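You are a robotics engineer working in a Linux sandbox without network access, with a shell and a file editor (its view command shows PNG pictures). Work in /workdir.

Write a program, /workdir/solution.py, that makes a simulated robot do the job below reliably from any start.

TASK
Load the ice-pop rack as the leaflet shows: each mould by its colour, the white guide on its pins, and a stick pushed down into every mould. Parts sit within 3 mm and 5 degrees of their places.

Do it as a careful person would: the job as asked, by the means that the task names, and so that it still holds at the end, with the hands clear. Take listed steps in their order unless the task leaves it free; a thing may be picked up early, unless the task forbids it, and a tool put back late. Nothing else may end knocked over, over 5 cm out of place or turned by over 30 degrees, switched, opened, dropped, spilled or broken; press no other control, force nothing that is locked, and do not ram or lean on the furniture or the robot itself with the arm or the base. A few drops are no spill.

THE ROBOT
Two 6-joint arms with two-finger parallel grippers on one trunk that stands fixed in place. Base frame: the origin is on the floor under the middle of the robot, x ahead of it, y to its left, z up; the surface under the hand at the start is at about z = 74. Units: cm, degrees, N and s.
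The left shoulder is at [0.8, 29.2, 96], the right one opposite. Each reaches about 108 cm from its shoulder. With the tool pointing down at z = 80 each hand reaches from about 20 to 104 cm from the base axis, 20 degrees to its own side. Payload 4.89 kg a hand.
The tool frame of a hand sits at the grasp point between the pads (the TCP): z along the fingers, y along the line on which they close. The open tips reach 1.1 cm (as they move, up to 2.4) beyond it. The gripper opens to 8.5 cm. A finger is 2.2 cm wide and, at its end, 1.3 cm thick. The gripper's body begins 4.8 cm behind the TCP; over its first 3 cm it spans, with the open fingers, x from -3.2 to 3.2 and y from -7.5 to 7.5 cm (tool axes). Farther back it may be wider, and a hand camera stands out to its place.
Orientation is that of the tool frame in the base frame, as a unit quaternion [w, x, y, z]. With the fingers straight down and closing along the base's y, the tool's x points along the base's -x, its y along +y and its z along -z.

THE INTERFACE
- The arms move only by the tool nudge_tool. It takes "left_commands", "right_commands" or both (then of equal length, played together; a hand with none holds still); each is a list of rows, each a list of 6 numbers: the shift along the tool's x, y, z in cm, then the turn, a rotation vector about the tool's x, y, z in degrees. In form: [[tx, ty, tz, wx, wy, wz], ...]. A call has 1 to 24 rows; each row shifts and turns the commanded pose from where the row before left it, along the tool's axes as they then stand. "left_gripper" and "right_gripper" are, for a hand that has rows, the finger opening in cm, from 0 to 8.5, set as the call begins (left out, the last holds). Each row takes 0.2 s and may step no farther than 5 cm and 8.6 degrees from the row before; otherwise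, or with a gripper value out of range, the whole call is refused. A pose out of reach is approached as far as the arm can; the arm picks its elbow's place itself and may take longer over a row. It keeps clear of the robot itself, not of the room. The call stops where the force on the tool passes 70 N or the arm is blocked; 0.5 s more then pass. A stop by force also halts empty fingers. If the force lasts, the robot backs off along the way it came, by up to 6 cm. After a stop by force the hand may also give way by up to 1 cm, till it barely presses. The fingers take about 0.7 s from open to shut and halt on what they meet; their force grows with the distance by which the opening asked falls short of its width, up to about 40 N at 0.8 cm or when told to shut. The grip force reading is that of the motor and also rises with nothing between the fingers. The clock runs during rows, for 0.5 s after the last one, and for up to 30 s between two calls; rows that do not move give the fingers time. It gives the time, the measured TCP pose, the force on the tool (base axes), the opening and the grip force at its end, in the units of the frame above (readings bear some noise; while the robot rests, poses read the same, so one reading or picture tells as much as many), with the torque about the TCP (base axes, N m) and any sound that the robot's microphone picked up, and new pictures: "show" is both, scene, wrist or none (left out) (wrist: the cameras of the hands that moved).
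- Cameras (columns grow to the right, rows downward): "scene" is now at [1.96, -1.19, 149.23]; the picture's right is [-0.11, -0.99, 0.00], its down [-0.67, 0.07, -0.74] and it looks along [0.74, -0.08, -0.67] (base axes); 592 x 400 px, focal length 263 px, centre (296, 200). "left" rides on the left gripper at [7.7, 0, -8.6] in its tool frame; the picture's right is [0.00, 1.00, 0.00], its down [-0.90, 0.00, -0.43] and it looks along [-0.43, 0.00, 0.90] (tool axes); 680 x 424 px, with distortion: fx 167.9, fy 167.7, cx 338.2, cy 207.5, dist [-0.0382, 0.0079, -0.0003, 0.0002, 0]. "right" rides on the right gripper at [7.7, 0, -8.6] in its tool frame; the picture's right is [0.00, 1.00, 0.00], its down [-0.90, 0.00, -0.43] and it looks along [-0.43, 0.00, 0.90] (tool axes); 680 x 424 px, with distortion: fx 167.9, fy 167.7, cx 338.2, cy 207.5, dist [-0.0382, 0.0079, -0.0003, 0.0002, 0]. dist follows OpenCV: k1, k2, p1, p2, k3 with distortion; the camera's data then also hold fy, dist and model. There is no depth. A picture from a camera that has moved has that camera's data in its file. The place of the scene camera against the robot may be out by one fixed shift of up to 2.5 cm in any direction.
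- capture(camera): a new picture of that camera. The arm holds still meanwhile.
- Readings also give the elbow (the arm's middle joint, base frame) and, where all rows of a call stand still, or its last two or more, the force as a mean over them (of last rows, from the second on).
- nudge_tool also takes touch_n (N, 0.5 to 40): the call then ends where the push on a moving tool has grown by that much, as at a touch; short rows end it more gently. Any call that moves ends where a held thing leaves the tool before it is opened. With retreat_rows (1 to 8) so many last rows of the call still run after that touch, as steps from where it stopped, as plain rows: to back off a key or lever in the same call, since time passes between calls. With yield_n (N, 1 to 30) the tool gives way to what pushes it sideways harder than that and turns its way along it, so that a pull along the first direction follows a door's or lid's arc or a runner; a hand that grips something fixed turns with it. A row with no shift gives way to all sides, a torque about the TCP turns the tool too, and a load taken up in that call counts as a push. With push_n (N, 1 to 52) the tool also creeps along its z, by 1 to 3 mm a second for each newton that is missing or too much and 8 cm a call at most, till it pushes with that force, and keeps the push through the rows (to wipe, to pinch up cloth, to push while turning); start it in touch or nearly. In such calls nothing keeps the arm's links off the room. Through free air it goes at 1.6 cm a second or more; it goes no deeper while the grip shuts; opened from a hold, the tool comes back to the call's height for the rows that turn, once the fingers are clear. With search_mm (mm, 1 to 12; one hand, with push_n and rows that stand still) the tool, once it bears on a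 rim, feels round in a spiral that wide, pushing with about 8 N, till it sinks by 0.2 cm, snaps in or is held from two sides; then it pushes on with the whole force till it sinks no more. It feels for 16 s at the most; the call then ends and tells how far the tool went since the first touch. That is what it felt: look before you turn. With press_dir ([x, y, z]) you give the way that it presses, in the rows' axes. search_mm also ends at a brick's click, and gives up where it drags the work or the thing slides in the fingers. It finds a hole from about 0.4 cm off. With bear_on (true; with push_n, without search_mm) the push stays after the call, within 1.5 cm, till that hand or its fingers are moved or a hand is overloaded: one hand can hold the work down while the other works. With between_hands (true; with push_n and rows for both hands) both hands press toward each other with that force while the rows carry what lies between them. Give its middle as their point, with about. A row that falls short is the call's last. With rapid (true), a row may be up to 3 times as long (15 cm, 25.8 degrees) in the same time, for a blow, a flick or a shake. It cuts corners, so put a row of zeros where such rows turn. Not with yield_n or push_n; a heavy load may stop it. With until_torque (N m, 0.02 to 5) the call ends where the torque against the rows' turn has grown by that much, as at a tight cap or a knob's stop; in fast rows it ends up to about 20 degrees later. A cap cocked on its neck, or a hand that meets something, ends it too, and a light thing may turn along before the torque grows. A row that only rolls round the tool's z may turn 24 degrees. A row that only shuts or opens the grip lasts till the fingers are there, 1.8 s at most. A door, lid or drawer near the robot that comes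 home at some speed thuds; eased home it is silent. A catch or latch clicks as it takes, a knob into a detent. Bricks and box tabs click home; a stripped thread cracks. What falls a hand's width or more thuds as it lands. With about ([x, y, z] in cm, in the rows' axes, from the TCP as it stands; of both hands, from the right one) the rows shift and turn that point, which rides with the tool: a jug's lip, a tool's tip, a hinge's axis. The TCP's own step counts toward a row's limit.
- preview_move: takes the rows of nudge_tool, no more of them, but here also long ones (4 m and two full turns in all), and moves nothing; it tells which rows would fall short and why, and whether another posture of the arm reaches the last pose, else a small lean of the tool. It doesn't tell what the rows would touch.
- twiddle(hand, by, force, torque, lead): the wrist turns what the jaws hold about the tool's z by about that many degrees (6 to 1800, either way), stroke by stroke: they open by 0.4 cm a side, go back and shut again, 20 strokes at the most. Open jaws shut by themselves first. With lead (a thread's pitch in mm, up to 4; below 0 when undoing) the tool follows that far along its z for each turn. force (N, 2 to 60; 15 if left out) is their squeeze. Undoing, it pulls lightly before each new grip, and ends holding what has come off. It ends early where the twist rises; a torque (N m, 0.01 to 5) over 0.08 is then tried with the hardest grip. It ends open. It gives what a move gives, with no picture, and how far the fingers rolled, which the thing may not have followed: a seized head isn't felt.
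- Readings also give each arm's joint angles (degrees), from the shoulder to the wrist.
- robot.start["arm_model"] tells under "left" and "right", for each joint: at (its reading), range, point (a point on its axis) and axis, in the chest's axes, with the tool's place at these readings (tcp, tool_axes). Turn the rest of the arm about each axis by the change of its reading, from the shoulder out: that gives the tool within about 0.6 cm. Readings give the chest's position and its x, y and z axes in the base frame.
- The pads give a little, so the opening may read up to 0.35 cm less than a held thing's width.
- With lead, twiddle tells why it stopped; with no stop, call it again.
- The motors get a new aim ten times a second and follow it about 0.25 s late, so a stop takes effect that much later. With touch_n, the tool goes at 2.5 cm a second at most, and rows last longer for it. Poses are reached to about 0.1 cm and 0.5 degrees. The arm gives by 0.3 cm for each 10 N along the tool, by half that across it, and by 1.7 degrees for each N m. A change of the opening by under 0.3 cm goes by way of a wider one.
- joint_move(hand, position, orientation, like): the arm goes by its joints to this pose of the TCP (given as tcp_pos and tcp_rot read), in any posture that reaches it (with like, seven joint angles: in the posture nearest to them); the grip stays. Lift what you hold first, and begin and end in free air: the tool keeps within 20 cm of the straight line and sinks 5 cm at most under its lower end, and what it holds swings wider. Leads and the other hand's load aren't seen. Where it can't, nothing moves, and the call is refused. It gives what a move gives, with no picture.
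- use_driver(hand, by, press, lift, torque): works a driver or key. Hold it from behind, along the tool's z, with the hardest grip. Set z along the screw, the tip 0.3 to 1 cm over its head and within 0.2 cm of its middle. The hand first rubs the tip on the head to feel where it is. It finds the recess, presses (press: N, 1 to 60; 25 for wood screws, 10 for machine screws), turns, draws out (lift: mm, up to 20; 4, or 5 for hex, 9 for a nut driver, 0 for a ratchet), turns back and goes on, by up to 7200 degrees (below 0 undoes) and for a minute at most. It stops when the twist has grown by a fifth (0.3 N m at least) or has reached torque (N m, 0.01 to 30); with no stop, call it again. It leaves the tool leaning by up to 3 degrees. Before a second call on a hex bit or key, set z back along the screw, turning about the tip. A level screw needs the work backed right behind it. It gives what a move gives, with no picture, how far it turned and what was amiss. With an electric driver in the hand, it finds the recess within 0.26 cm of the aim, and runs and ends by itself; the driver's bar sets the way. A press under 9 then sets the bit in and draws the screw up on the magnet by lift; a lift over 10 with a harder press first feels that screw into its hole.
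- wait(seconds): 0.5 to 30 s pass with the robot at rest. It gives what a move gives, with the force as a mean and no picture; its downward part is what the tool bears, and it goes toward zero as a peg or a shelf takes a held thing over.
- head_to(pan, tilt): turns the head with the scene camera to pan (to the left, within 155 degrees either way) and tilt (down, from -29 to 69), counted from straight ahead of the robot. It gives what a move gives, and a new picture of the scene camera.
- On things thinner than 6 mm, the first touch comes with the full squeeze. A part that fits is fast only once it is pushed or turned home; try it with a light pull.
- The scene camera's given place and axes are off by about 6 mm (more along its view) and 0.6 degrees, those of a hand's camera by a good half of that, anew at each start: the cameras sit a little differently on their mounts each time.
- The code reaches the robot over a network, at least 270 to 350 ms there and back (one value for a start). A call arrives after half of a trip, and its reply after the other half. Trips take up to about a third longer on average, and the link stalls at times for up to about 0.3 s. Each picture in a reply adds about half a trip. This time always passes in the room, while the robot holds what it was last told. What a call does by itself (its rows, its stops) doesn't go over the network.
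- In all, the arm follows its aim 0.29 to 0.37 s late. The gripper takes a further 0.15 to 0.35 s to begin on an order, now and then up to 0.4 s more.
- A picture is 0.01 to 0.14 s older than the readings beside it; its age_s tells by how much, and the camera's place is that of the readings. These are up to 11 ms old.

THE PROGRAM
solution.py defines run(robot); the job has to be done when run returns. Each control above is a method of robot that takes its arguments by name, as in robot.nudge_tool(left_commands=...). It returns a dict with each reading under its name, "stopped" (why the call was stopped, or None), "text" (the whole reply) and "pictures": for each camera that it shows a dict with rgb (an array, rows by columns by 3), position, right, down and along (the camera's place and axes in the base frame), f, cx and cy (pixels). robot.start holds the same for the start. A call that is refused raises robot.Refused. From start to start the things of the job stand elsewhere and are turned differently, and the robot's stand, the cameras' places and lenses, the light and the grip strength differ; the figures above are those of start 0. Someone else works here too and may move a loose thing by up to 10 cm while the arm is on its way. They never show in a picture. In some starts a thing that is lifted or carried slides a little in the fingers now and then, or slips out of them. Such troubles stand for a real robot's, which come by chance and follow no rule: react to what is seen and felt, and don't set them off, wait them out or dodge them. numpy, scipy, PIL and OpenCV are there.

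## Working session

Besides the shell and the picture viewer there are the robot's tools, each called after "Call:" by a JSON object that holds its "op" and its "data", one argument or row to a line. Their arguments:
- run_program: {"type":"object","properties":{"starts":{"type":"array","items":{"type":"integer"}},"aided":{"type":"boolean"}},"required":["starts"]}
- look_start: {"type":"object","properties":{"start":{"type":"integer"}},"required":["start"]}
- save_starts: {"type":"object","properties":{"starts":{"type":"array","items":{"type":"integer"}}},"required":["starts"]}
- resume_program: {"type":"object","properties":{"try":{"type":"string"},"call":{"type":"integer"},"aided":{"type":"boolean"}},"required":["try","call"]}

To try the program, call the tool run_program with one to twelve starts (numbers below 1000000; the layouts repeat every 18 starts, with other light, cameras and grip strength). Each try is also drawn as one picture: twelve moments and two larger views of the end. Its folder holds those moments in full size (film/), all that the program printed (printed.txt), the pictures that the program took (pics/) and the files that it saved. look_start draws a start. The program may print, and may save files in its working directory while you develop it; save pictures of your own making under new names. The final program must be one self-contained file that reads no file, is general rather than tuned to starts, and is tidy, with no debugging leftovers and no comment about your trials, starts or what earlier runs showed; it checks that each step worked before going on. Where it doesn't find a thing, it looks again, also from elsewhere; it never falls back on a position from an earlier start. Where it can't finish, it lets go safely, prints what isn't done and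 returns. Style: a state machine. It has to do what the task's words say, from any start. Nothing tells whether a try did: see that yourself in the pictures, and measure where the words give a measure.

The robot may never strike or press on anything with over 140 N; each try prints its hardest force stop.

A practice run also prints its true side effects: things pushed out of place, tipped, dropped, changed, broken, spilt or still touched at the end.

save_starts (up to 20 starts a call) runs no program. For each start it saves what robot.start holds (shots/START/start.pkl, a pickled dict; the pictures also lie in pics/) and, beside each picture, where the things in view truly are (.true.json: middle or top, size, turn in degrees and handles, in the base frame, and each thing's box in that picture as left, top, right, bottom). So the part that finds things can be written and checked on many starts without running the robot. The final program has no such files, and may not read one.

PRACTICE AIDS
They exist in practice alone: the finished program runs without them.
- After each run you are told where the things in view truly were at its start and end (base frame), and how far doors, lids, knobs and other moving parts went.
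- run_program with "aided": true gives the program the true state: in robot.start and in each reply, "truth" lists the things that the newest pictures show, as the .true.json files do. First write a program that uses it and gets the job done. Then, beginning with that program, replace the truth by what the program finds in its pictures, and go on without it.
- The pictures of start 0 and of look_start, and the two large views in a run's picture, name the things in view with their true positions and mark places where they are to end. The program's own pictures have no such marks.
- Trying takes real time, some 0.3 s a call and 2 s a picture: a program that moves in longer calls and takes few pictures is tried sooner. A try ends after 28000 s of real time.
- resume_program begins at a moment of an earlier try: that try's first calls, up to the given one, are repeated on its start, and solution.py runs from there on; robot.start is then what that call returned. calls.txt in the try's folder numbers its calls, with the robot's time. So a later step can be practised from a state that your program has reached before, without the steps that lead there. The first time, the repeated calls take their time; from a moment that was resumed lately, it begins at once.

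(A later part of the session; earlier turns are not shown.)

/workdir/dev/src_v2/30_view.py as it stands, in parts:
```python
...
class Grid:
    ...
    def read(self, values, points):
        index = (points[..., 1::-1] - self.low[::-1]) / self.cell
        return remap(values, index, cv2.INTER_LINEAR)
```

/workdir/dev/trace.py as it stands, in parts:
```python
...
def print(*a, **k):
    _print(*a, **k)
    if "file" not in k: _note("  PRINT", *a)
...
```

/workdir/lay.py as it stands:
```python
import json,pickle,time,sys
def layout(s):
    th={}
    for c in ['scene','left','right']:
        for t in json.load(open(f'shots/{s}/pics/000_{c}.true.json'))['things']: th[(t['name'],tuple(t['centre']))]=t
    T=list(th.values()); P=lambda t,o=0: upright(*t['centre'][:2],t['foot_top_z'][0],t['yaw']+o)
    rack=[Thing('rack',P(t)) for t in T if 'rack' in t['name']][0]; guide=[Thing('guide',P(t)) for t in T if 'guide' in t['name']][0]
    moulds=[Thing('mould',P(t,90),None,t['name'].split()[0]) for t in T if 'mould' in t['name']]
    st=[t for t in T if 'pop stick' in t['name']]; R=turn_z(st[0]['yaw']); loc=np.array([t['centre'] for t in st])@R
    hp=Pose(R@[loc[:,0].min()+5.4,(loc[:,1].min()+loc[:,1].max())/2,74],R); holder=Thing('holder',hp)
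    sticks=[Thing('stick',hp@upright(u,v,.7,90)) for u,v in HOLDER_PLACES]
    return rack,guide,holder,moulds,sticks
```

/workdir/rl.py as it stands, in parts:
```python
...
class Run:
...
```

```bash
cd /workdir && cat src/40_plan.py
```

```text
# ------------------------------------------------------------------------------ planning

LOOK_HEIGHT = 19.0        # the least of an empty hand that looks round
STRANGER_HEIGHT = 19.0    # assumed for whatever stands on the table and is not of this job
RELAY_COST = 4.0          # of setting a thing down on the way, to take it anew
BLAME_COST = 2.5          # of a grasp like one that has failed on the same thing
BARE_X = 6.3              # where the guide is bare, between its handle and its outer slots


@dataclass
class Hold:
    """A family of grasps: one for each hand, side, tilt and twist."""
    grip: float           # the point between the pads, above the thing's foot
    back: float           # the tool's origin behind that point
    cost: float = 0.0
    tilts: tuple = tuple(range(-55, 56, 5))
    twists: tuple = (0,)


@dataclass
class Handling:
    """How a kind of thing is held and carried."""
    holds: tuple
    play: float           # the open fingers' room
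    sideways: float       # the cost of closing along the longer side
    look: float           # the hand's height over its grip for the last look
    carry: float          # the foot's height above the table
    hover: float          # the foot's height over its entry for the last look
    touch: float          # N
    weight: float         # N


FAR_TILTS = tuple(side * tilt for side in (-1, 1) for tilt in np.arange(30, 51, 2.5))
HANDLING = {
    "mould": Handling((Hold(9.1, 0.5),), play=1.3, sideways=4, look=6.0, carry=13.4, hover=1.2, touch=4.0, weight=1.0),
    "guide": Handling((Hold(2.4, 1.1, twists=(0, -8, 8, -16, 16)), Hold(2.6, 1.6, 1.5, FAR_TILTS, range(-24, 25, 8))),
                      play=2.0, sideways=-3, look=7.0, carry=13.4, hover=1.2, touch=5.0, weight=2.0),
    "stick": Handling((Hold(10.4, 1.6),), play=1.3, sideways=5, look=5.5, carry=16.8, hover=2.2, touch=3.0, weight=0.0),
}
ENTRIES = {("mould", "rack"): SIZE["rack"][2], ("guide", "rack"): PIN_TOP,
           ("stick", "rack"): GUIDE_SEAT + SIZE["guide"][2], ("stick", "holder"): SIZE["holder"][2]}


@dataclass
class Grasp:
    """A hold on a thing: tool is the tool's pose in the thing's frame, carry its height on the way."""
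    hand: str
    tool: Pose
    grip: float
    width: float
    opening: float
    carry: float
    cost: float

    def on(self, pose):
        return pose @ self.tool

    def way(self, pose):
        """The way in and out: along a thing that may stand in a hole, else upward between the pads."""
        way, across = pose.R[:, 2] if pose.lean < STANDING else UP, self.on(pose).R[:, 1]
        return unit(way - across * (way @ across))

    def over(self, pose):
        tool, way = self.on(pose), self.way(pose)
        return tool.shifted(way * max(self.carry - tool.p[2], 2) / max(way[2], 0.5))

    def resembles(self, other):
        return self.hand == other.hand and np.linalg.norm(rotvec_of(self.tool.R.T @ other.tool.R)) < 12


@dataclass
class Transfer:
    """A thing's way to a place in the rack, in the holder or on the table."""
    thing: Thing
    grasp: Grasp
    goal: Thing
    cost: float
    tries: int = 0

    def tool_for(self, height, offset=(0, 0)):
        """The tool's pose that has the held thing upright over its goal, its foot at that height."""
        return self.goal.pose @ Pose((*offset, height - self.seat)) @ self.thing.local.inverse()

    @property
    def seat(self):
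        """The height of the thing's foot above the table once it is there."""
        return self.goal.pose.p[2] - TABLE_Z

    @property
    def entry(self):
        """The height at which the foot meets something if it is off its aim."""
        return ENTRIES[self.thing.kind, self.goal.carrier.kind] if self.goal.carrier else self.seat


@functools.cache
def grasps_of(kind):
    """Every way to hold a thing with the pads on two of its sides."""
    size, how, grasps = HANDLE if kind == "guide" else SIZE[kind], HANDLING[kind], []
    for hold in how.holds:
        for hand, yaw, tilt, twist in itertools.product(HANDS, (0, 90, 180, 270), hold.tilts, hold.twists):
            lengthwise = yaw % 180 != 0
            width, axes = size[0] if lengthwise else size[1], tool_axes(yaw + twist, tilt)
            cost = hold.cost + (tilt / 20) ** 2 + 0.03 * abs(tilt) + 0.04 * max(0, -tilt) + abs(twist) / 6
            cost += lengthwise * how.sideways - min(how.sideways, 0)
            tool = Pose(hold.grip * UP - hold.back * axes[:, 2], axes)
            if lengthwise or not twist:
                grasps.append(Grasp(hand, tool, hold.grip, width, width + how.play, TABLE_Z + how.carry + tool.p[2], cost))
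    return grasps


class Space:
    """The room as the arms have to know it."""

    def __init__(self, arms, table, boxes):
        self.arms, self.table, self.boxes = arms, table, boxes

    def gaps(self, balls):
        """The least distances of the balls from known things, the wall and strange things."""
        centres, radii = balls[:, :3], balls[:, 3]
        heights = centres[:, 2] - radii - TABLE_Z
        low = heights < STRANGER_HEIGHT + 3
        known = wall = strange = np.inf
        if low.any():
            known = min((self.boxes.distance(centres[low]) - radii[low]).min(), heights.min())
        if self.table:
            wall = (centres[:, 1] - radii).min() - self.table.wall
        if self.table and low.any():
            beside = self.table.from_strangers(centres[low]) - radii[low]
            strange = np.maximum(beside, heights[low] - STRANGER_HEIGHT).min()
        return known, wall, strange

    def check(self, hand, pose, opening, least=0.1):
        """The cost of a hand's pose and its joint angles; the cost is infinite where it can't be."""
        solution = self.arms[hand].solve(pose)
        if solution is None:
            return np.inf, None
        angles, links = solution
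        balls = hand_balls(opening)
        known, wall, strange = self.gaps(np.c_[pose(balls[:, :3]), balls[:, 3]])
        arm_known, arm_wall, arm_strange = self.gaps(links)
        known, wall, strange = min(known, arm_known - 0.3), min(wall, arm_wall), min(strange, arm_strange)
        if known < least or wall < 0.5:
            return np.inf, angles
        cost = 3 * max(0, 0.7 - known) + 2 * max(0, 2.0 - wall) + 2 * max(0, 1.5 - strange)
        return cost + max(0, 26 - angles[2]) / 5 + max(0, abs(angles[5]) - 150) / 20, angles

    def visit_cost(self, grasp, pose):
        """The cost of coming down with that grasp to a thing at that pose."""
        tool, over = grasp.on(pose), grasp.over(pose)
        if self.arms[grasp.hand].solve(over) is None:
            return np.inf
        cost, low = self.check(grasp.hand, tool, grasp.opening)
        if not np.isfinite(cost):
            return cost
        cost = max(cost, self.check(grasp.hand, tool, grasp.width)[0])
        extra, high = self.check(grasp.hand, over, grasp.opening)
        return np.inf if abs(high[5] - low[5]) > 90 else cost + extra / 2

    def picks(self, kind, pose, limit=np.inf, blamed=()):
        """The grasps that can take a thing from its pose, with their costs, the cheapest first."""
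        picks = [(g.cost + self.visit_cost(g, pose) + BLAME_COST * sum(map(g.resembles, blamed)), g)
                 for g in grasps_of(kind) if g.cost < limit]
        return sorted((pick for pick in picks if pick[0] < limit), key=lambda pick: pick[0])

    def best_transfer(self, thing, picks, goals, limit=np.inf):
        """The cheapest of the picks that can also set the thing down at a goal, best the first."""
        best = None
        for (cost, grasp), (rank, goal) in itertools.product(picks, enumerate(goals)):
            for local in both_ways(goal.local) if cost + 1.5 * rank < limit else ():
                place = replace(goal, local=local)
                total = cost + 1.5 * rank + abs(grasp.on(place.pose).yaw) / 180 + self.visit_cost(grasp, place.pose)
                if total < limit:
                    best, limit = Transfer(thing, grasp, place, total), total
        return best

    def free_spots(self, kind, count):
        """Places on the bare table with room for a thing, well apart, the handiest first."""
        points = Grid((50, -60), (106, 40), 2.0).points(TABLE_Z).reshape(-1, 3)
        spots, yaw = [], 0 if kind == "mould" else 90
        outline = oblong(SIZE[kind], 1, ANY, (9, 5), span=1).at(upright(0, 0, 0, yaw)).points
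        for point in points[np.argsort(np.linalg.norm(points[:, :2] - (75, -10), axis=1))]:
            rim = np.vstack([outline + point, point + UP])
            if (len(spots) < count and all(np.linalg.norm(point - spot.pose.p) > 5 for spot in spots)
                    and self.table.from_edges(rim).min() > 2.5 and self.table.from_strangers(rim).min() > 3
                    and self.boxes.distance(rim).min() > 2.0):
                spots.append(Thing("place", upright(*point, yaw)))
        return spots

    def best_relay(self, thing, picks, stops, later, goals, limit=np.inf):
        """The first leg of the cheapest way over one of the stops; later is the space of the second."""
        best = None
        for stop in stops:
            first = self.best_transfer(thing, picks, [stop], limit - RELAY_COST)
            left = limit - RELAY_COST - first.cost if first else 0
            second = later.best_transfer(thing, later.picks(thing.kind, stop.pose, left), goals, left)
            if second:
                limit = first.cost + second.cost + RELAY_COST
                best = replace(first, cost=limit)
        return best

    def vantage(self, target, hands=HANDS, yaw=0, distance=22):
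        """The hand and pose from which a hand camera sees the target best, or None."""
        best, lowest = None, np.inf
        for hand, swing, tilt, slant, extra in itertools.product(
                hands, (0, -20, 20, -40, 40), (0, 15, 30, 45), (5, -10, 22), (0, 6, 14)):
            cost = abs(swing) / 15 + tilt / 15 + abs(slant - 5) / 15 + extra / 4
            axes = tool_axes(yaw + swing, tilt)
            pose = Pose(target - axes @ (CAMERA_AT + (distance + extra) * turn([0, -slant, 0])[:, 2]), axes)
            if cost < lowest and pose.p[2] > TABLE_Z + LOOK_HEIGHT:
                cost += self.check(hand, pose, FULL_OPENING, least=1.5)[0]
                if cost < lowest:
                    best, lowest = (hand, pose), cost
        return best

    def route(self, hand, start, end, balls):
        """Poses that lead the hand, with its balls, from start to end through free air, or None."""
        base = self.arms[hand].base
        routes = [[start, end]]
        for inward, lift in ((0, 4), (8, 0), (0, 8), (8, 5), (18, 3), (28, 8)):
            shift = [lift * UP + inward * unit((base - p.p) * [1, 1, 0]) for p in (start, end)]
            away = np.array([0, inward / 2 if hand == "right" else 0, 0])
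            routes.append([start, start.shifted(shift[0] + away), end.shifted(shift[1] + away), end])
        best, lowest = None, np.inf
        for rank, corners in enumerate(routes):
            for rounds in (0, -1, 1):
                poses = []
                for k, (a, b) in enumerate(zip(corners, corners[1:])):
                    poses += glide(a, b, rounds=rounds if k == len(corners) // 2 - 1 else 0)
                cost = rank + self._route_cost(hand, [start] + poses, balls)
                if cost < lowest:
                    best, lowest = poses, cost
                if np.isfinite(cost):
                    break
            if lowest <= rank + 1:
                break
        return best

    def _route_cost(self, hand, poses, balls):
        poses = poses[:1] + [p for a, b in zip(poses, poses[1:]) for p in (between(a, b, 0.5), b)]
        solutions = [self.arms[hand].solve(p, least_bend=9) for p in poses]
        if any(s is None for s in solutions[1:]):
            return np.inf
        if np.abs(np.diff([s[0][5] for s in solutions if s is not None])).max(initial=0) > 90:
            return np.inf
        gaps = np.array([self.gaps(np.vstack([np.c_[p(balls[:, :3]), balls[:, 3]], s[1]]))
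                         for p, s in zip(poses, solutions) if s is not None])
        allowed = np.minimum(np.minimum(gaps[0], gaps[-1]) - 0.2, (0.9, 1.5, 1.5))
        short = np.maximum(allowed - gaps.min(0), 0)
        return np.inf if short[:2].any() else 3 * short[2]


def between(start, end, share, rounds=0):
    """A pose on the way. The turn is split into one about the vertical and the rest, so that
    an upright load stays upright."""
    swing = wrap(end.yaw - start.yaw) + 360 * rounds
    rest = rotvec_of((turn_z(swing) @ start.R).T @ end.R)
    return Pose(start.p + share * (end.p - start.p), turn_z(share * swing) @ start.R @ turn(share * rest))


def glide(start, end, step=4.6, rounds=0):
    """Poses, one for each row, from start to end with a soft start and stop."""
    angle = 100 * np.linalg.norm(rotvec_of(start.R.T @ between(start, end, 0.01, rounds).R))
    work = max(np.linalg.norm(end.p - start.p) / step, angle / 7.4)
    weights = np.ones(math.ceil(work + 1) if work > 0.5 else 1)
    weights[[0, -1]] = 0.5
    return [between(start, end, share, rounds) for share in np.cumsum(weights) / weights.sum()]


class Planner:
    """Chooses what to move next, and how."""

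    def __init__(self, world, arms):
        self.world, self.arms = world, arms
        self.blamed = collections.defaultdict(list)

    def space(self, without=(), extra=()):
        return Space(self.arms, self.world.table, self.world.boxes(without, extra))

    def blame(self, transfer):
        self.blamed[transfer.thing].append(transfer.grasp)

    def stops(self, thing):
        """Where a thing can be set down on its way."""
        if thing.kind == "stick":
            return self.world.seats(thing, self.world.holder)
        return self.space([thing]).free_spots(thing.kind, 24)

    def next_transfer(self, things):
        """The best way on for one of the things, or None."""
        best, rack = None, self.world.rack
        for thing in things:
            space, limit = self.space([thing]), best.cost if best else np.inf
            picks = space.picks(thing.kind, thing.pose, limit, self.blamed[thing])
            best = space.best_transfer(thing, picks, self.world.seats(thing, rack), limit) or best
            if best and best.cost < 1:
                break
        for thing in things:
            if best is None or (best.cost > RELAY_COST + 2 and thing.kind != "stick"):
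                space, limit = self.space([thing]), best.cost if best else np.inf
                picks = space.picks(thing.kind, thing.pose, limit, self.blamed[thing])
                best = space.best_relay(thing, picks, self.stops(thing), space, self.world.seats(thing, rack), limit) or best
        return best

    def early_transfer(self):
        """Where the loaded rack would bar the arm from the guide, a move of it to a better spot."""
        world, guide = self.world, self.world.guide
        loaded = [block(world.rack.pose @ upright(x, y, MOULD_SEAT, 90), SIZE["mould"]) for x, y in PLACES]
        later, now = self.space([guide] + world.moulds, loaded), self.space([guide])
        if later.picks("guide", guide.pose):
            return None
        picks = now.picks("guide", guide.pose, blamed=self.blamed[guide])
        return now.best_relay(guide, picks, self.stops(guide), later, world.seats(guide, world.rack))

    def way_back(self, transfer):
        """A way to set down a thing that is held, or None."""
        thing = transfer.thing
        return self.space([thing]).best_transfer(thing, [(0, transfer.grasp)], self.stops(thing))

    def lookout(self, transfer):
        """Where a thing is carried to: over its goal or, a stick, to where it has bare white behind its tip."""
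        thing, grasp, rack = transfer.thing, transfer.grasp, self.world.rack
        tool = transfer.tool_for(HANDLING[thing.kind].carry)
        if thing.kind != "stick" or transfer.goal.carrier is not rack:
            return tool
        eye, tip, space = tool(CAMERA_AT), tool(thing.local.p), self.space([thing])
        behind = eye + (tip - eye) * (eye[2] - TABLE_Z - transfer.entry) / (eye[2] - tip[2])
        poses = [tool.shifted(rack.pose((x, 0, transfer.entry)) - behind) for x in (-BARE_X, BARE_X)]
        return min(poses, key=lambda pose: space.check(grasp.hand, pose, grasp.width)[0] + math.dist(pose.p, tool.p) / 5)
```

```bash
cd /workdir && cat src/60_job.py dev/trace.py dev/drop.py rl.py
```

```text
# ------------------------------------------------------------------------------- the job

OVERVIEWS = [(hand, Pose((x, y, 104), tool_axes(0, 0))) for hand, y in (("left", 20), ("right", -20)) for x in (64, 86)]
SIDE_VIEWS = [(hand, Pose((x, y, 100), tool_axes(0, tilt)))
              for hand, y in (("right", -32), ("right", 0), ("left", 6), ("left", 34)) for x, tilt in ((72, 0), (90, 20))]
ROUND_ABOUT = (70, 0, -70)
TRIAL_OFFSETS = [(0, 0), (0, 0), (0.3, 0), (-0.3, 0), (0, 0.25), (0, -0.25), (0.6, 0), (-0.6, 0), (0, 0.5), (0, -0.5)]
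MOST_SETBACKS = 30
GIVE = 0.015              # cm that the arm gives for each N across the tool


class State(Enum):
    SURVEY = "survey"
    CHOOSE = "choose"
    APPROACH = "approach"
    GRASP = "grasp"
    CARRY = "carry"
    INSERT = "insert"
    RELEASE = "release"
    TURN_BACK = "turn_back"
    LET_GO = "let_go"
    SEARCH = "search"
    INSPECT = "inspect"
    LEAVE = "leave"
    DONE = "done"


class Job:
    """The state machine: each state is a method that returns the next state."""

    def __init__(self, robot):
        self.world = World()
        self.body = Body(robot, self.world)
        self.rig, self.planner = self.body.rig, self.body.planner
        self.transfer = None
        self.setbacks = 0

    def run(self):
        state = State.SURVEY
        while state is not State.DONE:
            state = getattr(self, state.value)()

    def setback(self, trouble, state):
        print(trouble)
        self.setbacks += 1
        return state if self.setbacks < MOST_SETBACKS else State.LEAVE

    # ---- shorthands for the transfer in hand

    @property
    def thing(self):
        return self.transfer.thing

    @property
    def hand(self):
        return self.transfer.grasp.hand

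    @property
    def how(self):
        return HANDLING[self.thing.kind]

    def loaded(self):
        return self.transfer is not None and bool(self.body.load(self.hand))

    def holding(self):
        return self.rig.grips(self.hand, self.transfer.grasp.width)

    def withdraw(self, up=UP, **options):
        return self.rig.rise(self.hand, self.transfer.grasp.carry, up, **options)

    def foot_height(self):
        return (self.rig.pose(self.hand) @ self.thing.local).p[2] - TABLE_Z

    def lost(self):
        self.thing.put(self.rig.pose(self.hand) @ self.thing.local)
        self.world.forget(self.thing)
        self.withdraw()
        return self.setback(f"The {self.thing.name} left the fingers.", State.CHOOSE)

    # ---- the states

    def survey(self):
        """Find all parts, the cameras' mounts, the colours and the free parts of the table."""
        world, body = self.world, self.body
        views = body.views_from(OVERVIEWS)
        if not world.find_missing(views):
            views += body.views_from(SIDE_VIEWS)
            world.find_missing(views)
        world.table = Table(views, world.things())
        if world.rack.pose is not None:
            views += body.views_of(world.rack.pose(TOP["rack"] * UP), ["right"], ROUND_ABOUT)
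        if world.guide.pose is not None:
            views += body.views_of(world.guide.pose.p, ["right"], distance=28)
        if world.moulds:
            middle = np.mean([mould.pose(TOP["mould"] * UP) for mould in world.moulds], 0)
            views += body.views_of(middle, ["left"], ROUND_ABOUT, distance=21)
        world.calibrate(views, list(body.cameras.values()))
        if not world.find_missing(views):
            self.setbacks += MOST_SETBACKS // 4
            return self.setback("Not all parts were found.", State.SURVEY)
        world.read_colours(views)
        world.table = Table(views, world.things())
        return State.CHOOSE

    def choose(self):
        """Plan the next transfer, in the leaflet's order."""
        steps = self.world.steps_left()
        if self.world.missing:
            return State.SEARCH
        if self.loaded():
            return State.CARRY
        if not steps:
            return State.INSPECT
        early = self.planner.early_transfer() if steps[0][0].kind == "mould" else None
        self.transfer = early or self.planner.next_transfer(steps[0])
        if self.transfer is None:
            print(f"No way was found to move the {steps[0][0].name}.")
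            return State.LEAVE
        return State.APPROACH

    def approach(self):
        """Bring the open hand over the thing and down, looking each time whether it is still there."""
        thing, grasp = self.thing, self.transfer.grasp
        planned = thing.pose
        if not self.body.travel(self.hand, grasp.over(planned), grasp.opening, look=True):
            self.planner.blame(self.transfer)
            return self.setback(f"The hand didn't get to the {thing.name}.", State.CHOOSE)
        for height in (self.how.look, None):
            there = self.world.track(thing, self.body.view(self.hand))
            if there is False or np.linalg.norm(grasp.on(thing.pose).p - grasp.on(planned).p) > 1.0:
                self.withdraw(grasp.way(planned))
                if there is False:
                    self.world.forget(thing.root)
                return self.setback(f"The {thing.name} isn't where it was.", State.CHOOSE)
            if height:
                tool = grasp.on(thing.pose).shifted(height * grasp.way(thing.pose))
                self.rig.move(self.hand, tool, step=3.0, rest=2, look=True)
        return State.GRASP

    def grasp(self):
        """Close on the thing and lift it."""
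        thing, grasp, hand = self.thing, self.transfer.grasp, self.hand
        tool, up, origin = grasp.on(thing.pose), grasp.way(thing.pose), (thing.local, thing.carrier)
        self.rig.move(hand, tool.shifted((self.how.look - 1.0) * up))
        if self.rig.sink(hand, np.linspace(0, self.how.look - 1.0, 11)[1:], 4.0, up):
            self.rig.move(hand, tool, rest=2, look=True)
            miss = self.rig.pose(hand).inverse()(tool.p)
            self.rig.set_fingers(hand, 0.0)
            if self.holding():
                thing.local, thing.carrier = grasp.tool.inverse().shifted(miss * [1, 0, 1]), self.body.grippers[hand]
                if self.lift(tool.p[2] + 1.2, up) and self.lift(grasp.carry, up):
                    return State.CARRY
                if not self.holding():
                    return self.lost()
                self.rig.move(hand, tool, step=1.0, touch=4.0)
                thing.local, thing.carrier = origin
            self.rig.set_fingers(hand, grasp.opening)
        self.withdraw(up)
        self.planner.blame(self.transfer)
        self.world.forget(thing)
        return self.setback(f"The {thing.name} wasn't gripped.", State.CHOOSE)

    def lift(self, height, up):
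        """Lift the thing; False where it stays behind or something else comes along with it."""
        self.rig.rise(self.hand, height, up, rest=5)
        return self.holding() and -self.rig.force(self.hand)[2] < self.how.weight + 1.2

    def carry(self):
        """Bring the thing near its goal, and measure both."""
        arrived = self.body.travel(self.hand, self.planner.lookout(self.transfer), look=True)
        if not self.holding():
            return self.lost()
        if not arrived:
            return self.setback(f"The {self.thing.name} didn't get to its goal.", State.TURN_BACK)
        return self.take_sight() or State.INSERT

    def take_sight(self):
        """Measure the thing in the fingers and what it goes into; gives the next state where that has gone."""
        view, grasp, target = self.body.view(self.hand), self.transfer.grasp, self.transfer.goal.carrier
        if self.thing.kind != "stick":
            self.world.track_held(self.thing, view, grasp)
        elif target is self.world.rack:
            self.world.track_tip(self.thing, view, grasp)
        if target and self.world.track(target, view) is False:
            self.withdraw()
            self.world.forget(target)
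            return self.setback(f"The {target.name} isn't where it was.", State.CHOOSE)
        return None

    def insert(self):
        """Lower the thing till it stands at its goal; where it meets something sooner, draw back and try anew."""
        thing, hand, transfer = self.thing, self.hand, self.transfer
        hover, thin = transfer.entry + self.how.hover, thing.kind == "stick"
        self.rig.move(hand, transfer.tool_for(self.how.carry), step=3.0)
        self.rig.move(hand, transfer.tool_for(hover), step=2.0, rest=2, look=True)
        trouble = self.lost() if not self.holding() else None if thin else self.take_sight()
        if trouble:
            return trouble
        self.rig.move(hand, transfer.tool_for(hover - 0.4, TRIAL_OFFSETS[transfer.tries]), rest=2)
        self.lower()
        if not self.holding():
            return self.lost()
        height = self.foot_height()
        if height < transfer.seat + (2.2 if thin else 0.5):
            return State.RELEASE
        print(f"The {thing.name} stopped {height - transfer.seat:.1f} cm above its place.")
        if thin and 0.3 < abs(height - transfer.entry) < 2.0:
            thing.local = thing.local @ Pose((transfer.entry - height) * UP)
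        self.withdraw()
        transfer.tries += 1
        if transfer.tries < len(TRIAL_OFFSETS):
            return State.CARRY
        return self.setback(f"The {thing.name} didn't go into its place.", State.TURN_BACK)

    def lower(self):
        """Down till the thing bears on something, slowly where it enters and where it arrives."""
        seat, entry = self.transfer.seat, self.transfer.entry
        heights = [self.foot_height()]
        while heights[-1] > seat - 0.5:
            slow = entry - 1.2 < heights[-1] < entry + 1.0 or heights[-1] < seat + 1.1
            heights.append(heights[-1] - (0.15 if slow else 0.45))
        unloaded = self.rig.force(self.hand)
        for _ in range(6):
            depths = self.foot_height() - np.array(heights)
            self.rig.sink(self.hand, depths[depths > 0.05], self.how.touch)
            if not self.holding() or self.press(unloaded) or self.foot_height() < seat - 0.9:
                return

    def press(self, unloaded):
        """A few small steps down that give way to sideways pushes; True where the thing bears."""
        push = np.zeros(3)
        for _ in range(4):
            self.rig.move(self.hand, self.rig.aim[self.hand].shifted(GIVE * push * [1, 1, 0] - 0.15 * UP), rest=3)
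            push = self.rig.force(self.hand) - unloaded
            if push[2] > min(max(self.how.touch, 1.5 * math.hypot(*push[:2])), 3 * self.how.touch):
                return True
        return False

    def release(self):
        """Let go, draw back and see whether the thing stands where it should.

        A thing that wasn't felt to be home counts as loose, and so is put in once more.
        """
        thing, goal = self.thing, self.transfer.goal
        home = self.foot_height() < self.transfer.seat + 0.5
        self.rig.set_fingers(self.hand, self.transfer.grasp.opening)
        thing.put(goal.pose, goal.carrier if home else None)
        self.withdraw(rest=2, look=True)
        if self.world.stands(thing, self.body.view(self.hand)) is False:
            self.world.forget(thing)
            return self.setback(f"The {thing.name} doesn't stand where it was put.", State.CHOOSE)
        return State.CHOOSE if home else self.setback(f"The {thing.name} may not be home.", State.CHOOSE)

    def turn_back(self):
        """Choose a place to set the thing down, so that it can be taken another way."""
        self.planner.blame(self.transfer)
        back = self.planner.way_back(self.transfer) if self.transfer.goal.carrier is self.world.rack else None
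        self.transfer = back or self.transfer
        return State.CARRY if back else State.LET_GO

    def let_go(self):
        """Lower the thing onto whatever is under it and open the fingers."""
        self.rig.sink(self.hand, np.arange(0.4, self.foot_height() + 0.8, 0.4), self.how.touch)
        self.rig.set_fingers(self.hand, self.transfer.grasp.opening)
        return self.lost()

    def search(self):
        """Look for a thing that has been moved or lost."""
        thing, last = next(iter(self.world.missing.items()))
        middle = last.p * [1, 1, 0] + (TABLE_Z + 5) * UP
        views = self.body.views_of(middle, yaws=(0, 60, -60), distance=30)
        if views and thing.kind != "stick" and self.world.find(thing, views, middle, (14, 14)):
            del self.world.missing[thing]
            return State.CHOOSE
        print(f"The {thing.name} wasn't found again.")
        return State.LEAVE

    def inspect(self):
        self.body.views_of(self.world.rack.pose(GUIDE_SEAT * UP), yaws=(40, -40))
        return State.LEAVE

    def leave(self):
        """Take the hands away and tell what isn't done."""
        if self.loaded():
            return State.LET_GO
        for hand in HANDS:
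            self.body.park(hand)
        left = [thing.name for step in self.world.steps_left() for thing in step]
        print("Not in the rack: " + ", ".join(left) if left else "The rack is loaded.")
        return State.DONE


def run(robot):
    Job(robot).run()


# ======================================================================== development only
import pickle, traceback, time as _time
_T = open("trace.txt", "w"); _LOG = []
np.set_printoptions(precision=2, suppress=True, linewidth=200)
class _Proxy:
    def __init__(s, robot): s._r = robot; s.start = robot.start; s.Refused = robot.Refused; s.n = 0; s.t = 0; s.keep("start", {}, robot.start)
    def keep(s, name, kw, r):
        d = {k: v for k, v in r.items() if k != "pictures"}
        d["pictures"] = {h: {k: v for k, v in p.items() if k != "rgb"} for h, p in (r.get("pictures") or {}).items()}
        d["call"] = (name, kw); _LOG.append(d); s.t = r["time"]; s.last = r
    def __getattr__(s, name):
        f = getattr(s._r, name)
        def g(**kw):
            r = f(**kw); s.n += 1; s.keep(name, kw, r)
            heard = [l for l in r["text"].splitlines() if "heard" in l]
            if (r["stopped"] and "row's line" not in r["stopped"]) or heard:
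                h = "left" if "left_commands" in kw else "right"
                _note("  STOP", str(r["stopped"])[:60], heard, np.array(r[h + "_tcp_pos"]), "F", np.array(r[h + "_contact_force"]), r[h + "_opening"])
            return r
        return g
def _note(*a):
    print(f"[{_P.n} {_P.t:.0f}]", *a, file=_T, flush=True)
def _truth(thing):
    T = [t for t in _P.last.get("truth") or [] if t["name"].endswith({"holder": "xx", "tray": "xx"}.get(thing.kind, thing.kind))]
    if not T or thing.pose is None: return ""
    c = thing.pose(UP * {"rack": 5.9, "mould": 4.75, "guide": 1.7, "stick": 5.7}[thing.kind])
    t = min(T, key=lambda t: np.linalg.norm(np.array(t["centre"]) - c))
    return f"err {c - t['centre']} lean {thing.pose.lean:.1f}/{t['tilt']} dyaw {wrap(thing.pose.yaw - t['yaw'], 90):.1f}"
_adjust = adjust; _last = []
def adjust(fits, *a, **k):
    _adjust(fits, *a, **k); _last.extend(fits)
def _wrap(cls, name):
    f = getattr(cls, name)
    def g(self, thing, *a, **k):
        _last.clear(); r = f(self, thing, *a, **k)
        _note("  " + name, thing.name, r, *(f"{x.support:.2f}/{x.sought} d{x.change}" for x in _last[:1] + sorted(_last[1:], key=lambda x: -x.support)[:1]), _truth(thing), *([f"local {thing.local.p}"] if name in ("track_held", "track_tip") else []))
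        return r
    setattr(cls, name, g)
for _n in ("track", "track_held", "track_tip", "stands", "find"): _wrap(World, _n)
def _state(name):
    f = getattr(Job, name)
    def g(self):
        t0 = _time.process_time(); r = f(self); t = self.transfer; extra = ""
        if name == "choose" and r is State.APPROACH:
            g_ = t.grasp; extra = f"{t.thing.name} at {t.thing.pose.p} {g_.hand} w{g_.width} tilt {np.degrees(np.arctan2(-g_.tool.R[2,0], -g_.tool.R[2,2])):.0f} yaw {g_.on(t.thing.pose).yaw:.0f} cost {t.cost:.1f} goal {t.goal.carrier and t.goal.carrier.kind} {t.goal.local.p}"
        if name == "survey": extra = str({h: c.error for h, c in self.body.cameras.items()})
        _note(name.upper(), "->", r.name, f"cpu {_time.process_time() - t0:.1f}", extra)
        _LOG[-1]["world"] = [(x.kind, x.flavour, x.pose.p, x.pose.R, x.carrier and x.carrier.kind) for x in self.world.things()]
        _LOG[-1]["errors"] = {h: c.error.copy() for h, c in self.body.cameras.items()}
        return r
    setattr(Job, name, g)
for _s in State:
    if _s is not State.DONE: _state(_s.value)
_press = Job.press
def _p(self, unloaded):
    n = _P.n; h0 = self.foot_height(); r = _press(self, unloaded)
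    _note(f"  press {r} {h0:.2f}->{self.foot_height():.2f}", *(np.round(np.array(x.get(self.hand + "_mean force", [0, 0, 0])) - unloaded, 1) for x in _LOG[n + 1:])); return r
Job.press = _p
_print = print
def print(*a, **k):
    _print(*a, **k)
    if "file" not in k: _note("  PRINT", *a)
_run = run
def run(robot):
    global _P
    _P = _Proxy(robot)
    try: _run(_P)
    except Exception: _print(traceback.format_exc()[-900:]); _note(traceback.format_exc())
    pickle.dump(_LOG, open("log.pkl", "wb"))

# ---- experiment: let things go at random moments and photograph where they land
_job_run = Job.run
def _drop_run(self):
    rng = np.random.default_rng(int(abs(self.rig.pose("left").p.sum() * 1000 + self.body.cameras["left"].focal[0] * 1000)))
    self.survey(); w = self.world
    kinds = ("stick",) if rng.random() < 0.5 else ("mould", "guide")
    gone = []
    steps_left = w.steps_left
    w.steps_left = lambda: [s for s in ([t for t in step if t not in gone] for step in steps_left()) if s]
    state = State.CHOOSE
    while state is not State.DONE:
        if state is State.SEARCH:
            for t in list(w.missing):
                gone.append(t); last = w.missing.pop(t)
                self.body.views_of(last.p * [1, 1, 0] + (TABLE_Z + 4) * UP, yaws=(0, 60, -60), distance=28)
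                _LOG[-1]["dropped"] = (t.kind, t.flavour, last.p); _note("DROPPED", t.name, last.p)
                if t.kind == "guide": return
            state = State.CHOOSE
        if state is State.CARRY and self.thing.kind in kinds:
            h, end = self.hand, self.planner.lookout(self.transfer)
            route = self.body._route(h, self.rig.aim[h], end, self.transfer.grasp.width) or []
            k = int(np.clip(rng.uniform(-0.5, 1.2), 0, 1) * len(route))
            if k: self.rig.follow(h, route[:k])
            here = self.rig.pose(h) @ self.thing.local
            self.rig.follow(h, route[k:k + 3], rest=2, opening=self.transfer.grasp.width + 0.5)
            self.thing.put(here); w.forget(self.thing); self.rig.rise(h, self.rig.aim[h].p[2] + 3)
            state = State.CHOOSE
        state = getattr(self, state.value)()
Job.run = _drop_run
exec(open('/workdir/load.py').read())
class Run:
        s.path=path if '/' in path else 'runs/'+path; s.L=pickle.load(open(s.path+'/log.pkl','rb')); s.cams={}
        F=[f for f in sorted(glob.glob(s.path+'/pics/*.png'),key=lambda f:int(f.split('/')[-1].split('_')[0])) if 'scene' not in f and '/000_' not in f]; s.files=dict(zip(s.pics(),F))
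        s.err=next((r['errors'] for r in reversed(s.L) if 'errors' in r),None)
    def view(s,i,h=None):
        r=s.L[i]; h=h or [k for k in r['pictures'] if k!='scene'][0]; p=dict(r['pictures'][h])
        p['rgb']=np.array(Image.open(s.files[i]).convert('RGB'))
        if h not in s.cams:
            s.cams[h]=Camera(p)
            if s.err: s.cams[h].error=s.err[h].copy()
        v=View(p,s.cams[h],tool_of(r,h),r[h+'_opening']); v.hand=h; v.i=i; v.truth=r.get('truth'); v.opening=r[h+'_opening']; return v
    def pics(s): return [i for i,r in enumerate(s.L) if i and any(k!='scene' for k in r['pictures'])]
    def world(s,i):
        for r in s.L[i::-1]:
            if 'world' in r: return [(k,f,Pose(p,R),c) for k,f,p,R,c in r['world']]
def crop(v,box,z=4,pts=()):
    x0,y0,x1,y1=box; im=cv2.resize(v.rgb[y0:y1,x0:x1],None,fx=z,fy=z,interpolation=cv2.INTER_CUBIC)
    for px,col in pts:
        for p in px: cv2.circle(im,tuple(np.int32(((p-[x0,y0]+.5)*z-.5)*16)),int(16*1.3),col,-1,cv2.LINE_AA,4)
    return im
def grips(R,kind):
    """(held pose by world+measured tool, pad axis, picture indices before first stop/open)"""
    out=[]
    for i,r in enumerate(R.L):
        kw=r['call'][1]
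        for h in HANDS:
            if kw.get(h+'_gripper')==0.0:
                t=tool_of(r,h); k,f,p,c=min([w for w in R.world(i-1) if w[0] in HANDLING],key=lambda w:np.linalg.norm(w[2](HANDLING[w[0]].grip*UP)-t.p))
                if k!=kind: continue
                held=t.inverse()@p; g=min([g for g in grasps_of(kind) if g.twist==0],key=lambda g:np.linalg.norm(rotvec_of(g.tool.R@held.R))); nom=g.tool.inverse()
                d=held(HANDLING[k].grip*UP)-nom(HANDLING[k].grip*UP); rv=rotvec_of(held.R@nom.R.T)
                gp=nom(HANDLING[k].grip*UP); Rr=turn([0,rv[1],0])@nom.R; held=Pose(gp+d*[1,0,1]-Rr@(HANDLING[k].grip*UP),Rr)
                js=[]
                for j in range(i+1,len(R.L)):
                    if R.L[j]['stopped'] or R.L[j]['call'][1].get(h+'_gripper'): break
                    if R.L[j]['pictures']: js.append(j)
                out.append((held,g,js,f))
    return out
def mkworld(R,i):
    w=World(); W=R.world(i); sticks=[]
    for k,f,p,c in W:
        if k in('rack','guide','holder','tray') and c is None: getattr(w,k).put(p)
    it=iter(w.sticks)
    for k,f,p,c in W:
        car={None:None,'rack':w.rack,'holder':w.holder,'gripper':None}[c]
        if k=='mould': m=Thing('mould',flavour=f); m.put(p,car); w.moulds.append(m)
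        if k=='stick': next(it).put(p,car)
        if k=='guide': w.guide.put(p,car)
    return w
def show_fit(v,fit,box,z=4,reach=.15):
    s=sight(v,fit.edges,fit.pose,reach,fit.boxes); P=fit.edges.at(fit.pose).points; f=(unit((fit.pose.inverse()(v.eye.p)-fit.edges.points)*[1,1,0])*fit.edges.outward).sum(1)
    k=v.sees(P,fit.boxes)&(f>=fit.edges.facing[:,0])&(f<=fit.edges.facing[:,1]); good=np.abs(s.linearise(fit.pose)[0])<.9
    return crop(v,box,z,[(v.project(P[k]),(255,0,0)),(s.pixels[good],(0,255,255))])
```

```bash
cd /workdir && cat load.py ev.py jumps.py; ls runs | tail -20; for s in 41 47 44 45; do echo == $s; grep -n -B7 "wasn't gripped" runs/017_start$s/trace.txt | cut -c1-220 | head -30; done
```

```text
import glob,pickle,json,time,sys
for _f in sorted(glob.glob('/workdir/src/*.py')): exec(compile(open(_f).read(),_f,'exec'))
exec(open('/workdir/lay.py').read())
from PIL import Image
np.set_printoptions(precision=2,suppress=True,linewidth=170)
def tool_of(r,h):
    w,x,y,z=r[h+'_tcp_rot']; return Pose(r[h+'_tcp_pos'],Rotation.from_quat([x,y,z,w]).as_matrix())
def load_views(path):
    cams={}; out=[]
    for i,r in enumerate(pickle.load(open(path,'rb'))):
        for h,p in (r.get('pictures') or {}).items():
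            if h=='scene': continue
            cams.setdefault(h,Camera(p)); v=View(p,cams[h],tool_of(r,h),r[h+'_opening']); v.tag=r.get('tag','start'); v.hand=h; v.i=i; v.truth=r.get('truth'); out.append(v)
    return out,cams
def sheet(ims,cols,out='/tmp/a.png',scale=1):
    ims=[np.clip(i,0,255).astype(np.uint8) for i in ims]; ims=[np.dstack([i]*3) if i.ndim==2 else i for i in ims]
    ims=[cv2.resize(i,None,fx=scale,fy=scale,interpolation=cv2.INTER_CUBIC if scale>1 else cv2.INTER_AREA) for i in ims]
    h=max(i.shape[0] for i in ims); w=max(i.shape[1] for i in ims); W=np.zeros((h*((len(ims)+cols-1)//cols),w*cols,3),np.uint8)
    for k,i in enumerate(ims): W[k//cols*h:k//cols*h+i.shape[0],k%cols*w:k%cols*w+i.shape[1]]=i
    Image.fromarray(W).save(out)
exec(open('rl.py').read())
R=Run(sys.argv[1])
for i in range(int(sys.argv[2]),int(sys.argv[3])+1):
    r=R.L[i]; kw=r['call'][1]; h='left' if 'left_commands' in kw else 'right'; rows=np.array(kw.get(h+'_commands',[[0]*6]))
    print(i,'%.1f'%r['time'],h[0],len(rows),rows.sum(0)[:3],{k:v for k,v in kw.items() if 'comm' not in k and v!='none'},np.array(r[h+'_tcp_pos']),'F',np.array(r.get(h+'_mean force') or r[h+'_contact_force']),'op',r[h+'_opening'],r[h+'_gripper_force'],(r['stopped'] or '')[:70],[l for l in r['text'].splitlines() if 'heard' in l or 'sound' in l])
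exec(open('rl.py').read())
for run in sys.argv[1:]:
    R=Run(run); known={}
    for i,r in enumerate(R.L):
        if not r.get('truth') or not r['pictures']: continue
        tools=[np.array(r[h+'_tcp_pos']) for h in HANDS]
        rack=[t for t in r['truth'] if 'pop rack' in t['name']]
        for t in r['truth']:
            c=np.array(t['centre']); K=known.setdefault(t['name'],[])
            if not K or min(np.linalg.norm(c-k) for k in K)>0.8:
                if i>0 and c[2]<82 and min(np.linalg.norm(c-x) for x in tools)>0 and not (abs(c[2]-79.43)<.1 and 'mould' in t['name']) and K and ('stick' not in t['name'] or 'guide' in t['name'] or c[2]<79): print(run,i,t['name'],c,t['tilt'],'nearest old %.1f'%min(np.linalg.norm(c-k) for k in K))
                K.append(c)
013_start17
013_start19
013_start21
013_start22
013_start30
014_start21
015_start0
016_start0
017_start36
017_start37
017_start39
017_start41
017_start42
017_start44
017_start45
017_start47
017_start48
017_start49
017_start51
017_start52
== 41
111-[156 453] INSERT -> RELEASE cpu 0.2 
112-[158 459]   stands hibiscus mould True 1.00/63 d[-0.28 -0.03  0.17  0.06  1.37 -0.49] err [-0.03  0.08 -0.05] lean 0.0/0 dyaw 0.3
113-[158 459] RELEASE -> CHOOSE cpu 0.1 
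114-[158 459] CHOOSE -> APPROACH cpu 1.4 guide at [ 89.11 -12.12  74.  ] right w4.0 tilt -0 yaw 1 cost 0.0 goal rack [ 0.   0.  10.2]
115-[160 469]   track guide True 1.00/124 d[ 0.02 -0.01 -0.   -0.    0.    0.01] err [ 0.02 -0.    0.  ] lean 0.0/0 dyaw 0.2
116-[161 471]   track guide True 0.99/115 d[-0.02  0.02  0.   -0.    0.    0.03] err [ 0.   -0.02  0.  ] lean 0.0/0 dyaw 0.2
117-[161 471] APPROACH -> GRASP cpu 0.2 
118:[167 486]   PRINT The guide wasn't gripped.
== 47
117-[166 478] INSERT -> RELEASE cpu 0.3 
118-[168 484]   stands pineapple mould True 1.00/63 d[ 0.28 -0.01  0.08 -0.12 -1.74  0.21] err [-0.13  0.15 -0.05] lean 0.0/0 dyaw -0.3
119-[168 484] RELEASE -> CHOOSE cpu 0.1 
120-[168 484] CHOOSE -> APPROACH cpu 1.0 guide at [ 94.36 -26.2   74.  ] right w4.0 tilt -0 yaw -0 cost 1.2 goal rack [ 0.   0.  10.2]
121-[169 488]   track guide True 1.00/124 d[ 0.01  0.01 -0.    0.    0.    0.02] err [-0.05  0.02  0.  ] lean 0.0/0 dyaw -0.3
122-[170 490]   track guide True 0.97/115 d[-0.   -0.02 -0.    0.    0.    0.02] err [-0.03  0.01  0.  ] lean 0.0/0 dyaw -0.3
123-[170 490] APPROACH -> GRASP cpu 0.2 
124:[176 505]   PRINT The guide wasn't gripped.
== 44
47-[100 336] GRASP -> CARRY cpu 0.0 
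48-[103 341] CHOOSE -> SEARCH cpu 0.0 
49-[108 360] DROPPED hibiscus mould [77.03 -7.58 87.56]
50-[108 360] CHOOSE -> APPROACH cpu 1.4 hibiscus mould at [71.19 -2.26 74.44] right w2.4 tilt 15 yaw 0 cost 2.6 goal rack [-2.75 -3.4   0.7 ]
51-[109 365]   track hibiscus mould True 1.00/63 d[-0.05 -0.03  0.    0.   -0.   -0.21] err [-0.07  0.01 -0.01] lean 0.0/0 dyaw -0.1
52-[110 367]   track hibiscus mould True 0.78/63 d[ 0.01 -0.04  0.    0.   -0.    0.06] err [-0.06 -0.03 -0.01] lean 0.0/0 dyaw -0.0
53-[110 367] APPROACH -> GRASP cpu 0.2 
54:[113 372]   PRINT The hibiscus mould wasn't gripped.
--
63-[127 417]   STOP None ['heard: thud'] [78.35 17.53 97.02] F [ 0.5  1.3 -0.5] 2.87
64-[128 419] CHOOSE -> SEARCH cpu 0.0 
65-[131 433] DROPPED pineapple mould [79.56 24.36 87.36]
66-[131 433] CHOOSE -> APPROACH cpu 1.0 guide at [ 89.97 -21.98  74.  ] right w4.0 tilt -0 yaw -0 cost 0.0 goal rack [ 0.   0.  10.2]
67-[133 441]   track guide True 0.85/124 d[-0.03  0.23 -0.    0.    0.    1.23] err [-0.06 -0.01 -0.  ] lean 0.0/0 dyaw 0.1
68-[134 444]   track guide True 0.80/113 d[ 0.    0.   -0.   -0.   -0.    0.03] err [-0.06 -0.01 -0.  ] lean 0.0/0 dyaw 0.2
69-[134 444] APPROACH -> GRASP cpu 0.3 
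70:[142 462]   PRINT The guide wasn't gripped.
== 45
66-[131 426]   STOP None ['heard: thud'] [ 68.5  -26.88  97.11] F [0.3 0.1 0.6] 2.87
67-[132 428] CHOOSE -> SEARCH cpu 0.0 
68-[135 439] DROPPED pineapple mould [ 68.04 -20.19  87.49]
69-[135 439] CHOOSE -> APPROACH cpu 2.1 guide at [ 83.34 -15.    74.  ] right w4.0 tilt -0 yaw -3 cost 0.0 goal rack [ 0.   0.  10.2]
70-[136 445]   track guide True 0.90/124 d[ 0.   -0.01 -0.    0.    0.   -0.  ] err [-0.05 -0.   -0.  ] lean 0.0/0 dyaw -0.6
71-[137 447]   track guide True 0.86/111 d[ 0.02 -0.03 -0.    0.    0.    0.07] err [-0.02  0.01 -0.  ] lean 0.0/0 dyaw -0.5
72-[137 447] APPROACH -> GRASP cpu 0.2 
73:[140 454]   PRINT The guide wasn't gripped.
```

```bash
cd /workdir && cat > /tmp/g.py <<'E'
exec(open('rl.py').read())
for run,a,b in (('017_start41',160,169),('017_start47',169,178),('017_start44',133,143),('017_start45',136,141)):
    R=Run(run); print(run)
    for i in range(a,b):
        r=R.L[i]; kw=r['call'][1]; h='left' if 'left_commands' in kw else 'right'; rows=np.array(kw.get(h+'_commands',[[0]*6]))
        g=[t for t in r.get('truth') or [] if 'guide' in t['name']]
        print(i,'%.1f'%r['time'],len(rows),{k[-7:]:v for k,v in kw.items() if 'comm' not in k and v!='none'},np.array(r[h+'_tcp_pos']),'F',np.array(r.get(h+'_mean force') or r[h+'_contact_force']),'op',r[h+'_opening'],(r['stopped'] or '')[:20],g and (g[0]['centre'],g[0]['yaw']))
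E
python3 /tmp/g.py
```

```text
017_start41
160 468.9 16 {'show': 'wrist', 'gripper': 6.0} [ 89.09 -12.29  90.76] F [0.78 0.07 0.22] op 6.01  ([89.1, -12.1, 75.7], -89.0)
161 471.2 6 {'show': 'wrist'} [ 89.2  -12.05  84.5 ] F [-0.03  0.22 -0.3 ] op 6.01  ([89.1, -12.1, 75.7], -89.0)
162 472.6 1 {} [ 89.12 -12.17  83.47] F [-0.1 -0.4  0.3] op 6.01  ([89.1, -12.1, 75.7], -89.0)
163 476.1 11 {'touch_n': 4.0} [ 89.2  -12.13  77.47] F [-0.9  0.3 -0.5] op 6.01  ([95.0, -15.5, 75.7], -89.0)
164 477.7 3 {'show': 'wrist'} [ 89.2  -12.13  77.48] F [0.16 0.09 0.17] op 6.01  ([95.0, -15.5, 75.7], -89.0)
165 480.5 4 {'gripper': 0.0} [ 89.2  -12.13  77.48] F [-0.09 -0.28 -0.17] op 0.0  ([95.0, -15.5, 75.7], -89.0)
166 482.9 4 {'gripper': 6.0} [ 89.2  -12.13  77.48] F [-0.15  0.04 -0.04] op 6.04  ([95.0, -15.5, 75.7], -89.0)
167 485.6 9 {} [ 89.15 -12.09  90.82] F [-0.2 -0.5 -0.1] op 6.04  ([95.0, -15.5, 75.7], -89.0)
168 487.9 6 {'show': 'wrist', 'gripper': 8.5} [ 89.19 -12.12  98.02] F [ 0.03 -0.01  0.35] op 8.52  ([95.0, -15.5, 75.7], -89.0)
017_start47
169 487.7 9 {'show': 'wrist', 'gripper': 6.0} [ 94.34 -26.4   90.74] F [-0.48  0.28  0.63] op 6.02  ([94.4, -26.2, 75.7], -90.0)
170 490.2 6 {'show': 'wrist'} [ 94.28 -26.13  84.45] F [-0.13  0.05 -0.34] op 6.02  ([94.4, -26.2, 75.7], -90.0)
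171 491.7 1 {} [ 94.35 -26.16  83.45] F [ 0.   0.1 -0.2] op 6.02  ([94.4, -26.2, 75.7], -90.0)
172 495.3 11 {'touch_n': 4.0} [ 94.42 -26.22  77.5 ] F [-0.1  0.8  0.5] op 6.02  ([97.1, -27.5, 75.7], -90.0)
173 497.0 3 {'show': 'wrist'} [ 94.42 -26.21  77.5 ] F [-0.07  0.01 -0.31] op 6.02  ([97.1, -27.5, 75.7], -90.0)
174 499.5 4 {'gripper': 0.0} [ 94.42 -26.21  77.5 ] F [ 0.   -0.01  0.02] op 0.01  ([97.1, -27.5, 75.7], -90.0)
175 502.1 4 {'gripper': 6.0} [ 94.42 -26.21  77.5 ] F [-0.08  0.09  0.04] op 5.94  ([97.1, -27.5, 75.7], -90.0)
176 504.9 8 {} [ 94.49 -26.05  90.93] F [ 0.2 -0.2  0.6] op 5.94  ([97.1, -27.5, 75.7], -90.0)
177 506.9 5 {'show': 'wrist', 'gripper': 8.5} [ 94.46 -26.1   98.09] F [0.08 0.13 0.2 ] op 8.52  ([97.1, -27.5, 75.7], -90.0)
017_start44
133 441.4 16 {'show': 'wrist', 'gripper': 6.0} [ 89.94 -21.96  90.76] F [0.28 0.3  0.58] op 6.0  ([89.8, -22.0, 75.7], -89.0)
134 443.7 6 {'show': 'wrist'} [ 89.81 -22.06  84.54] F [ 0.13  0.18 -0.26] op 6.0  ([89.8, -22.0, 75.7], -89.0)
135 445.0 1 {} [ 89.71 -22.02  83.48] F [-0.3  0.4  0.1] op 6.0  ([89.8, -22.0, 75.7], -89.0)
136 448.6 11 {'touch_n': 4.0} [ 89.76 -22.01  77.61] F [ 0.5 -0.5  0.5] op 6.0  ([89.8, -22.0, 75.7], -89.0)
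137 450.1 3 {'show': 'wrist'} [ 89.75 -22.01  77.63] F [ 0.1  -0.11 -0.2 ] op 6.0  ([89.8, -22.0, 75.7], -89.0)
138 452.4 4 {'gripper': 0.0} [ 89.75 -22.01  77.63] F [-0.18  0.09  0.25] op 3.98  ([89.8, -22.0, 75.7], -89.0)
139 454.9 8 {} [ 89.73 -22.03  78.67] F [ 0.22  0.03 -3.96] op 3.98  ([89.8, -22.0, 76.8], -89.0)
140 456.4 3 {'touch_n': 4.0} [ 89.66 -21.98  77.61] F [-1.2  0.1  2.8] op 3.98  ([89.7, -22.0, 75.7], -89.0)
141 458.7 4 {'gripper': 6.0} [ 89.67 -21.99  77.49] F [-0.04  0.09  0.29] op 6.05  ([89.7, -22.0, 75.7], -89.0)
142 461.5 9 {} [ 89.59 -21.96  90.96] F [ 0.3  0.4 -0.9] op 6.05  ([89.7, -22.0, 75.7], -89.0)
017_start45
136 444.9 11 {'show': 'wrist', 'gripper': 6.0} [ 83.36 -15.    90.87] F [0.2  0.02 0.14] op 6.0  ([83.4, -15.0, 75.7], -92.0)
137 447.3 6 {'show': 'wrist'} [ 83.32 -15.03  84.42] F [-0.02  0.19 -0.17] op 6.0  ([83.4, -15.0, 75.7], -92.0)
138 448.7 1 {} [ 83.43 -15.01  83.52] F [ 0.8 -0.2  0.1] op 6.0  ([83.4, -15.0, 75.7], -92.0)
139 451.7 11 {'touch_n': 4.0} [ 83.45 -15.08  79.34] F [-0.1 -0.5  0.5] op 6.0 stopped in row 9 (ri ([83.4, -15.0, 75.7], -92.0)
140 454.2 8 {} [ 83.34 -15.01  90.95] F [ 0.   0.4 -1.3] op 6.0  ([83.4, -15.0, 75.7], -92.0)
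```

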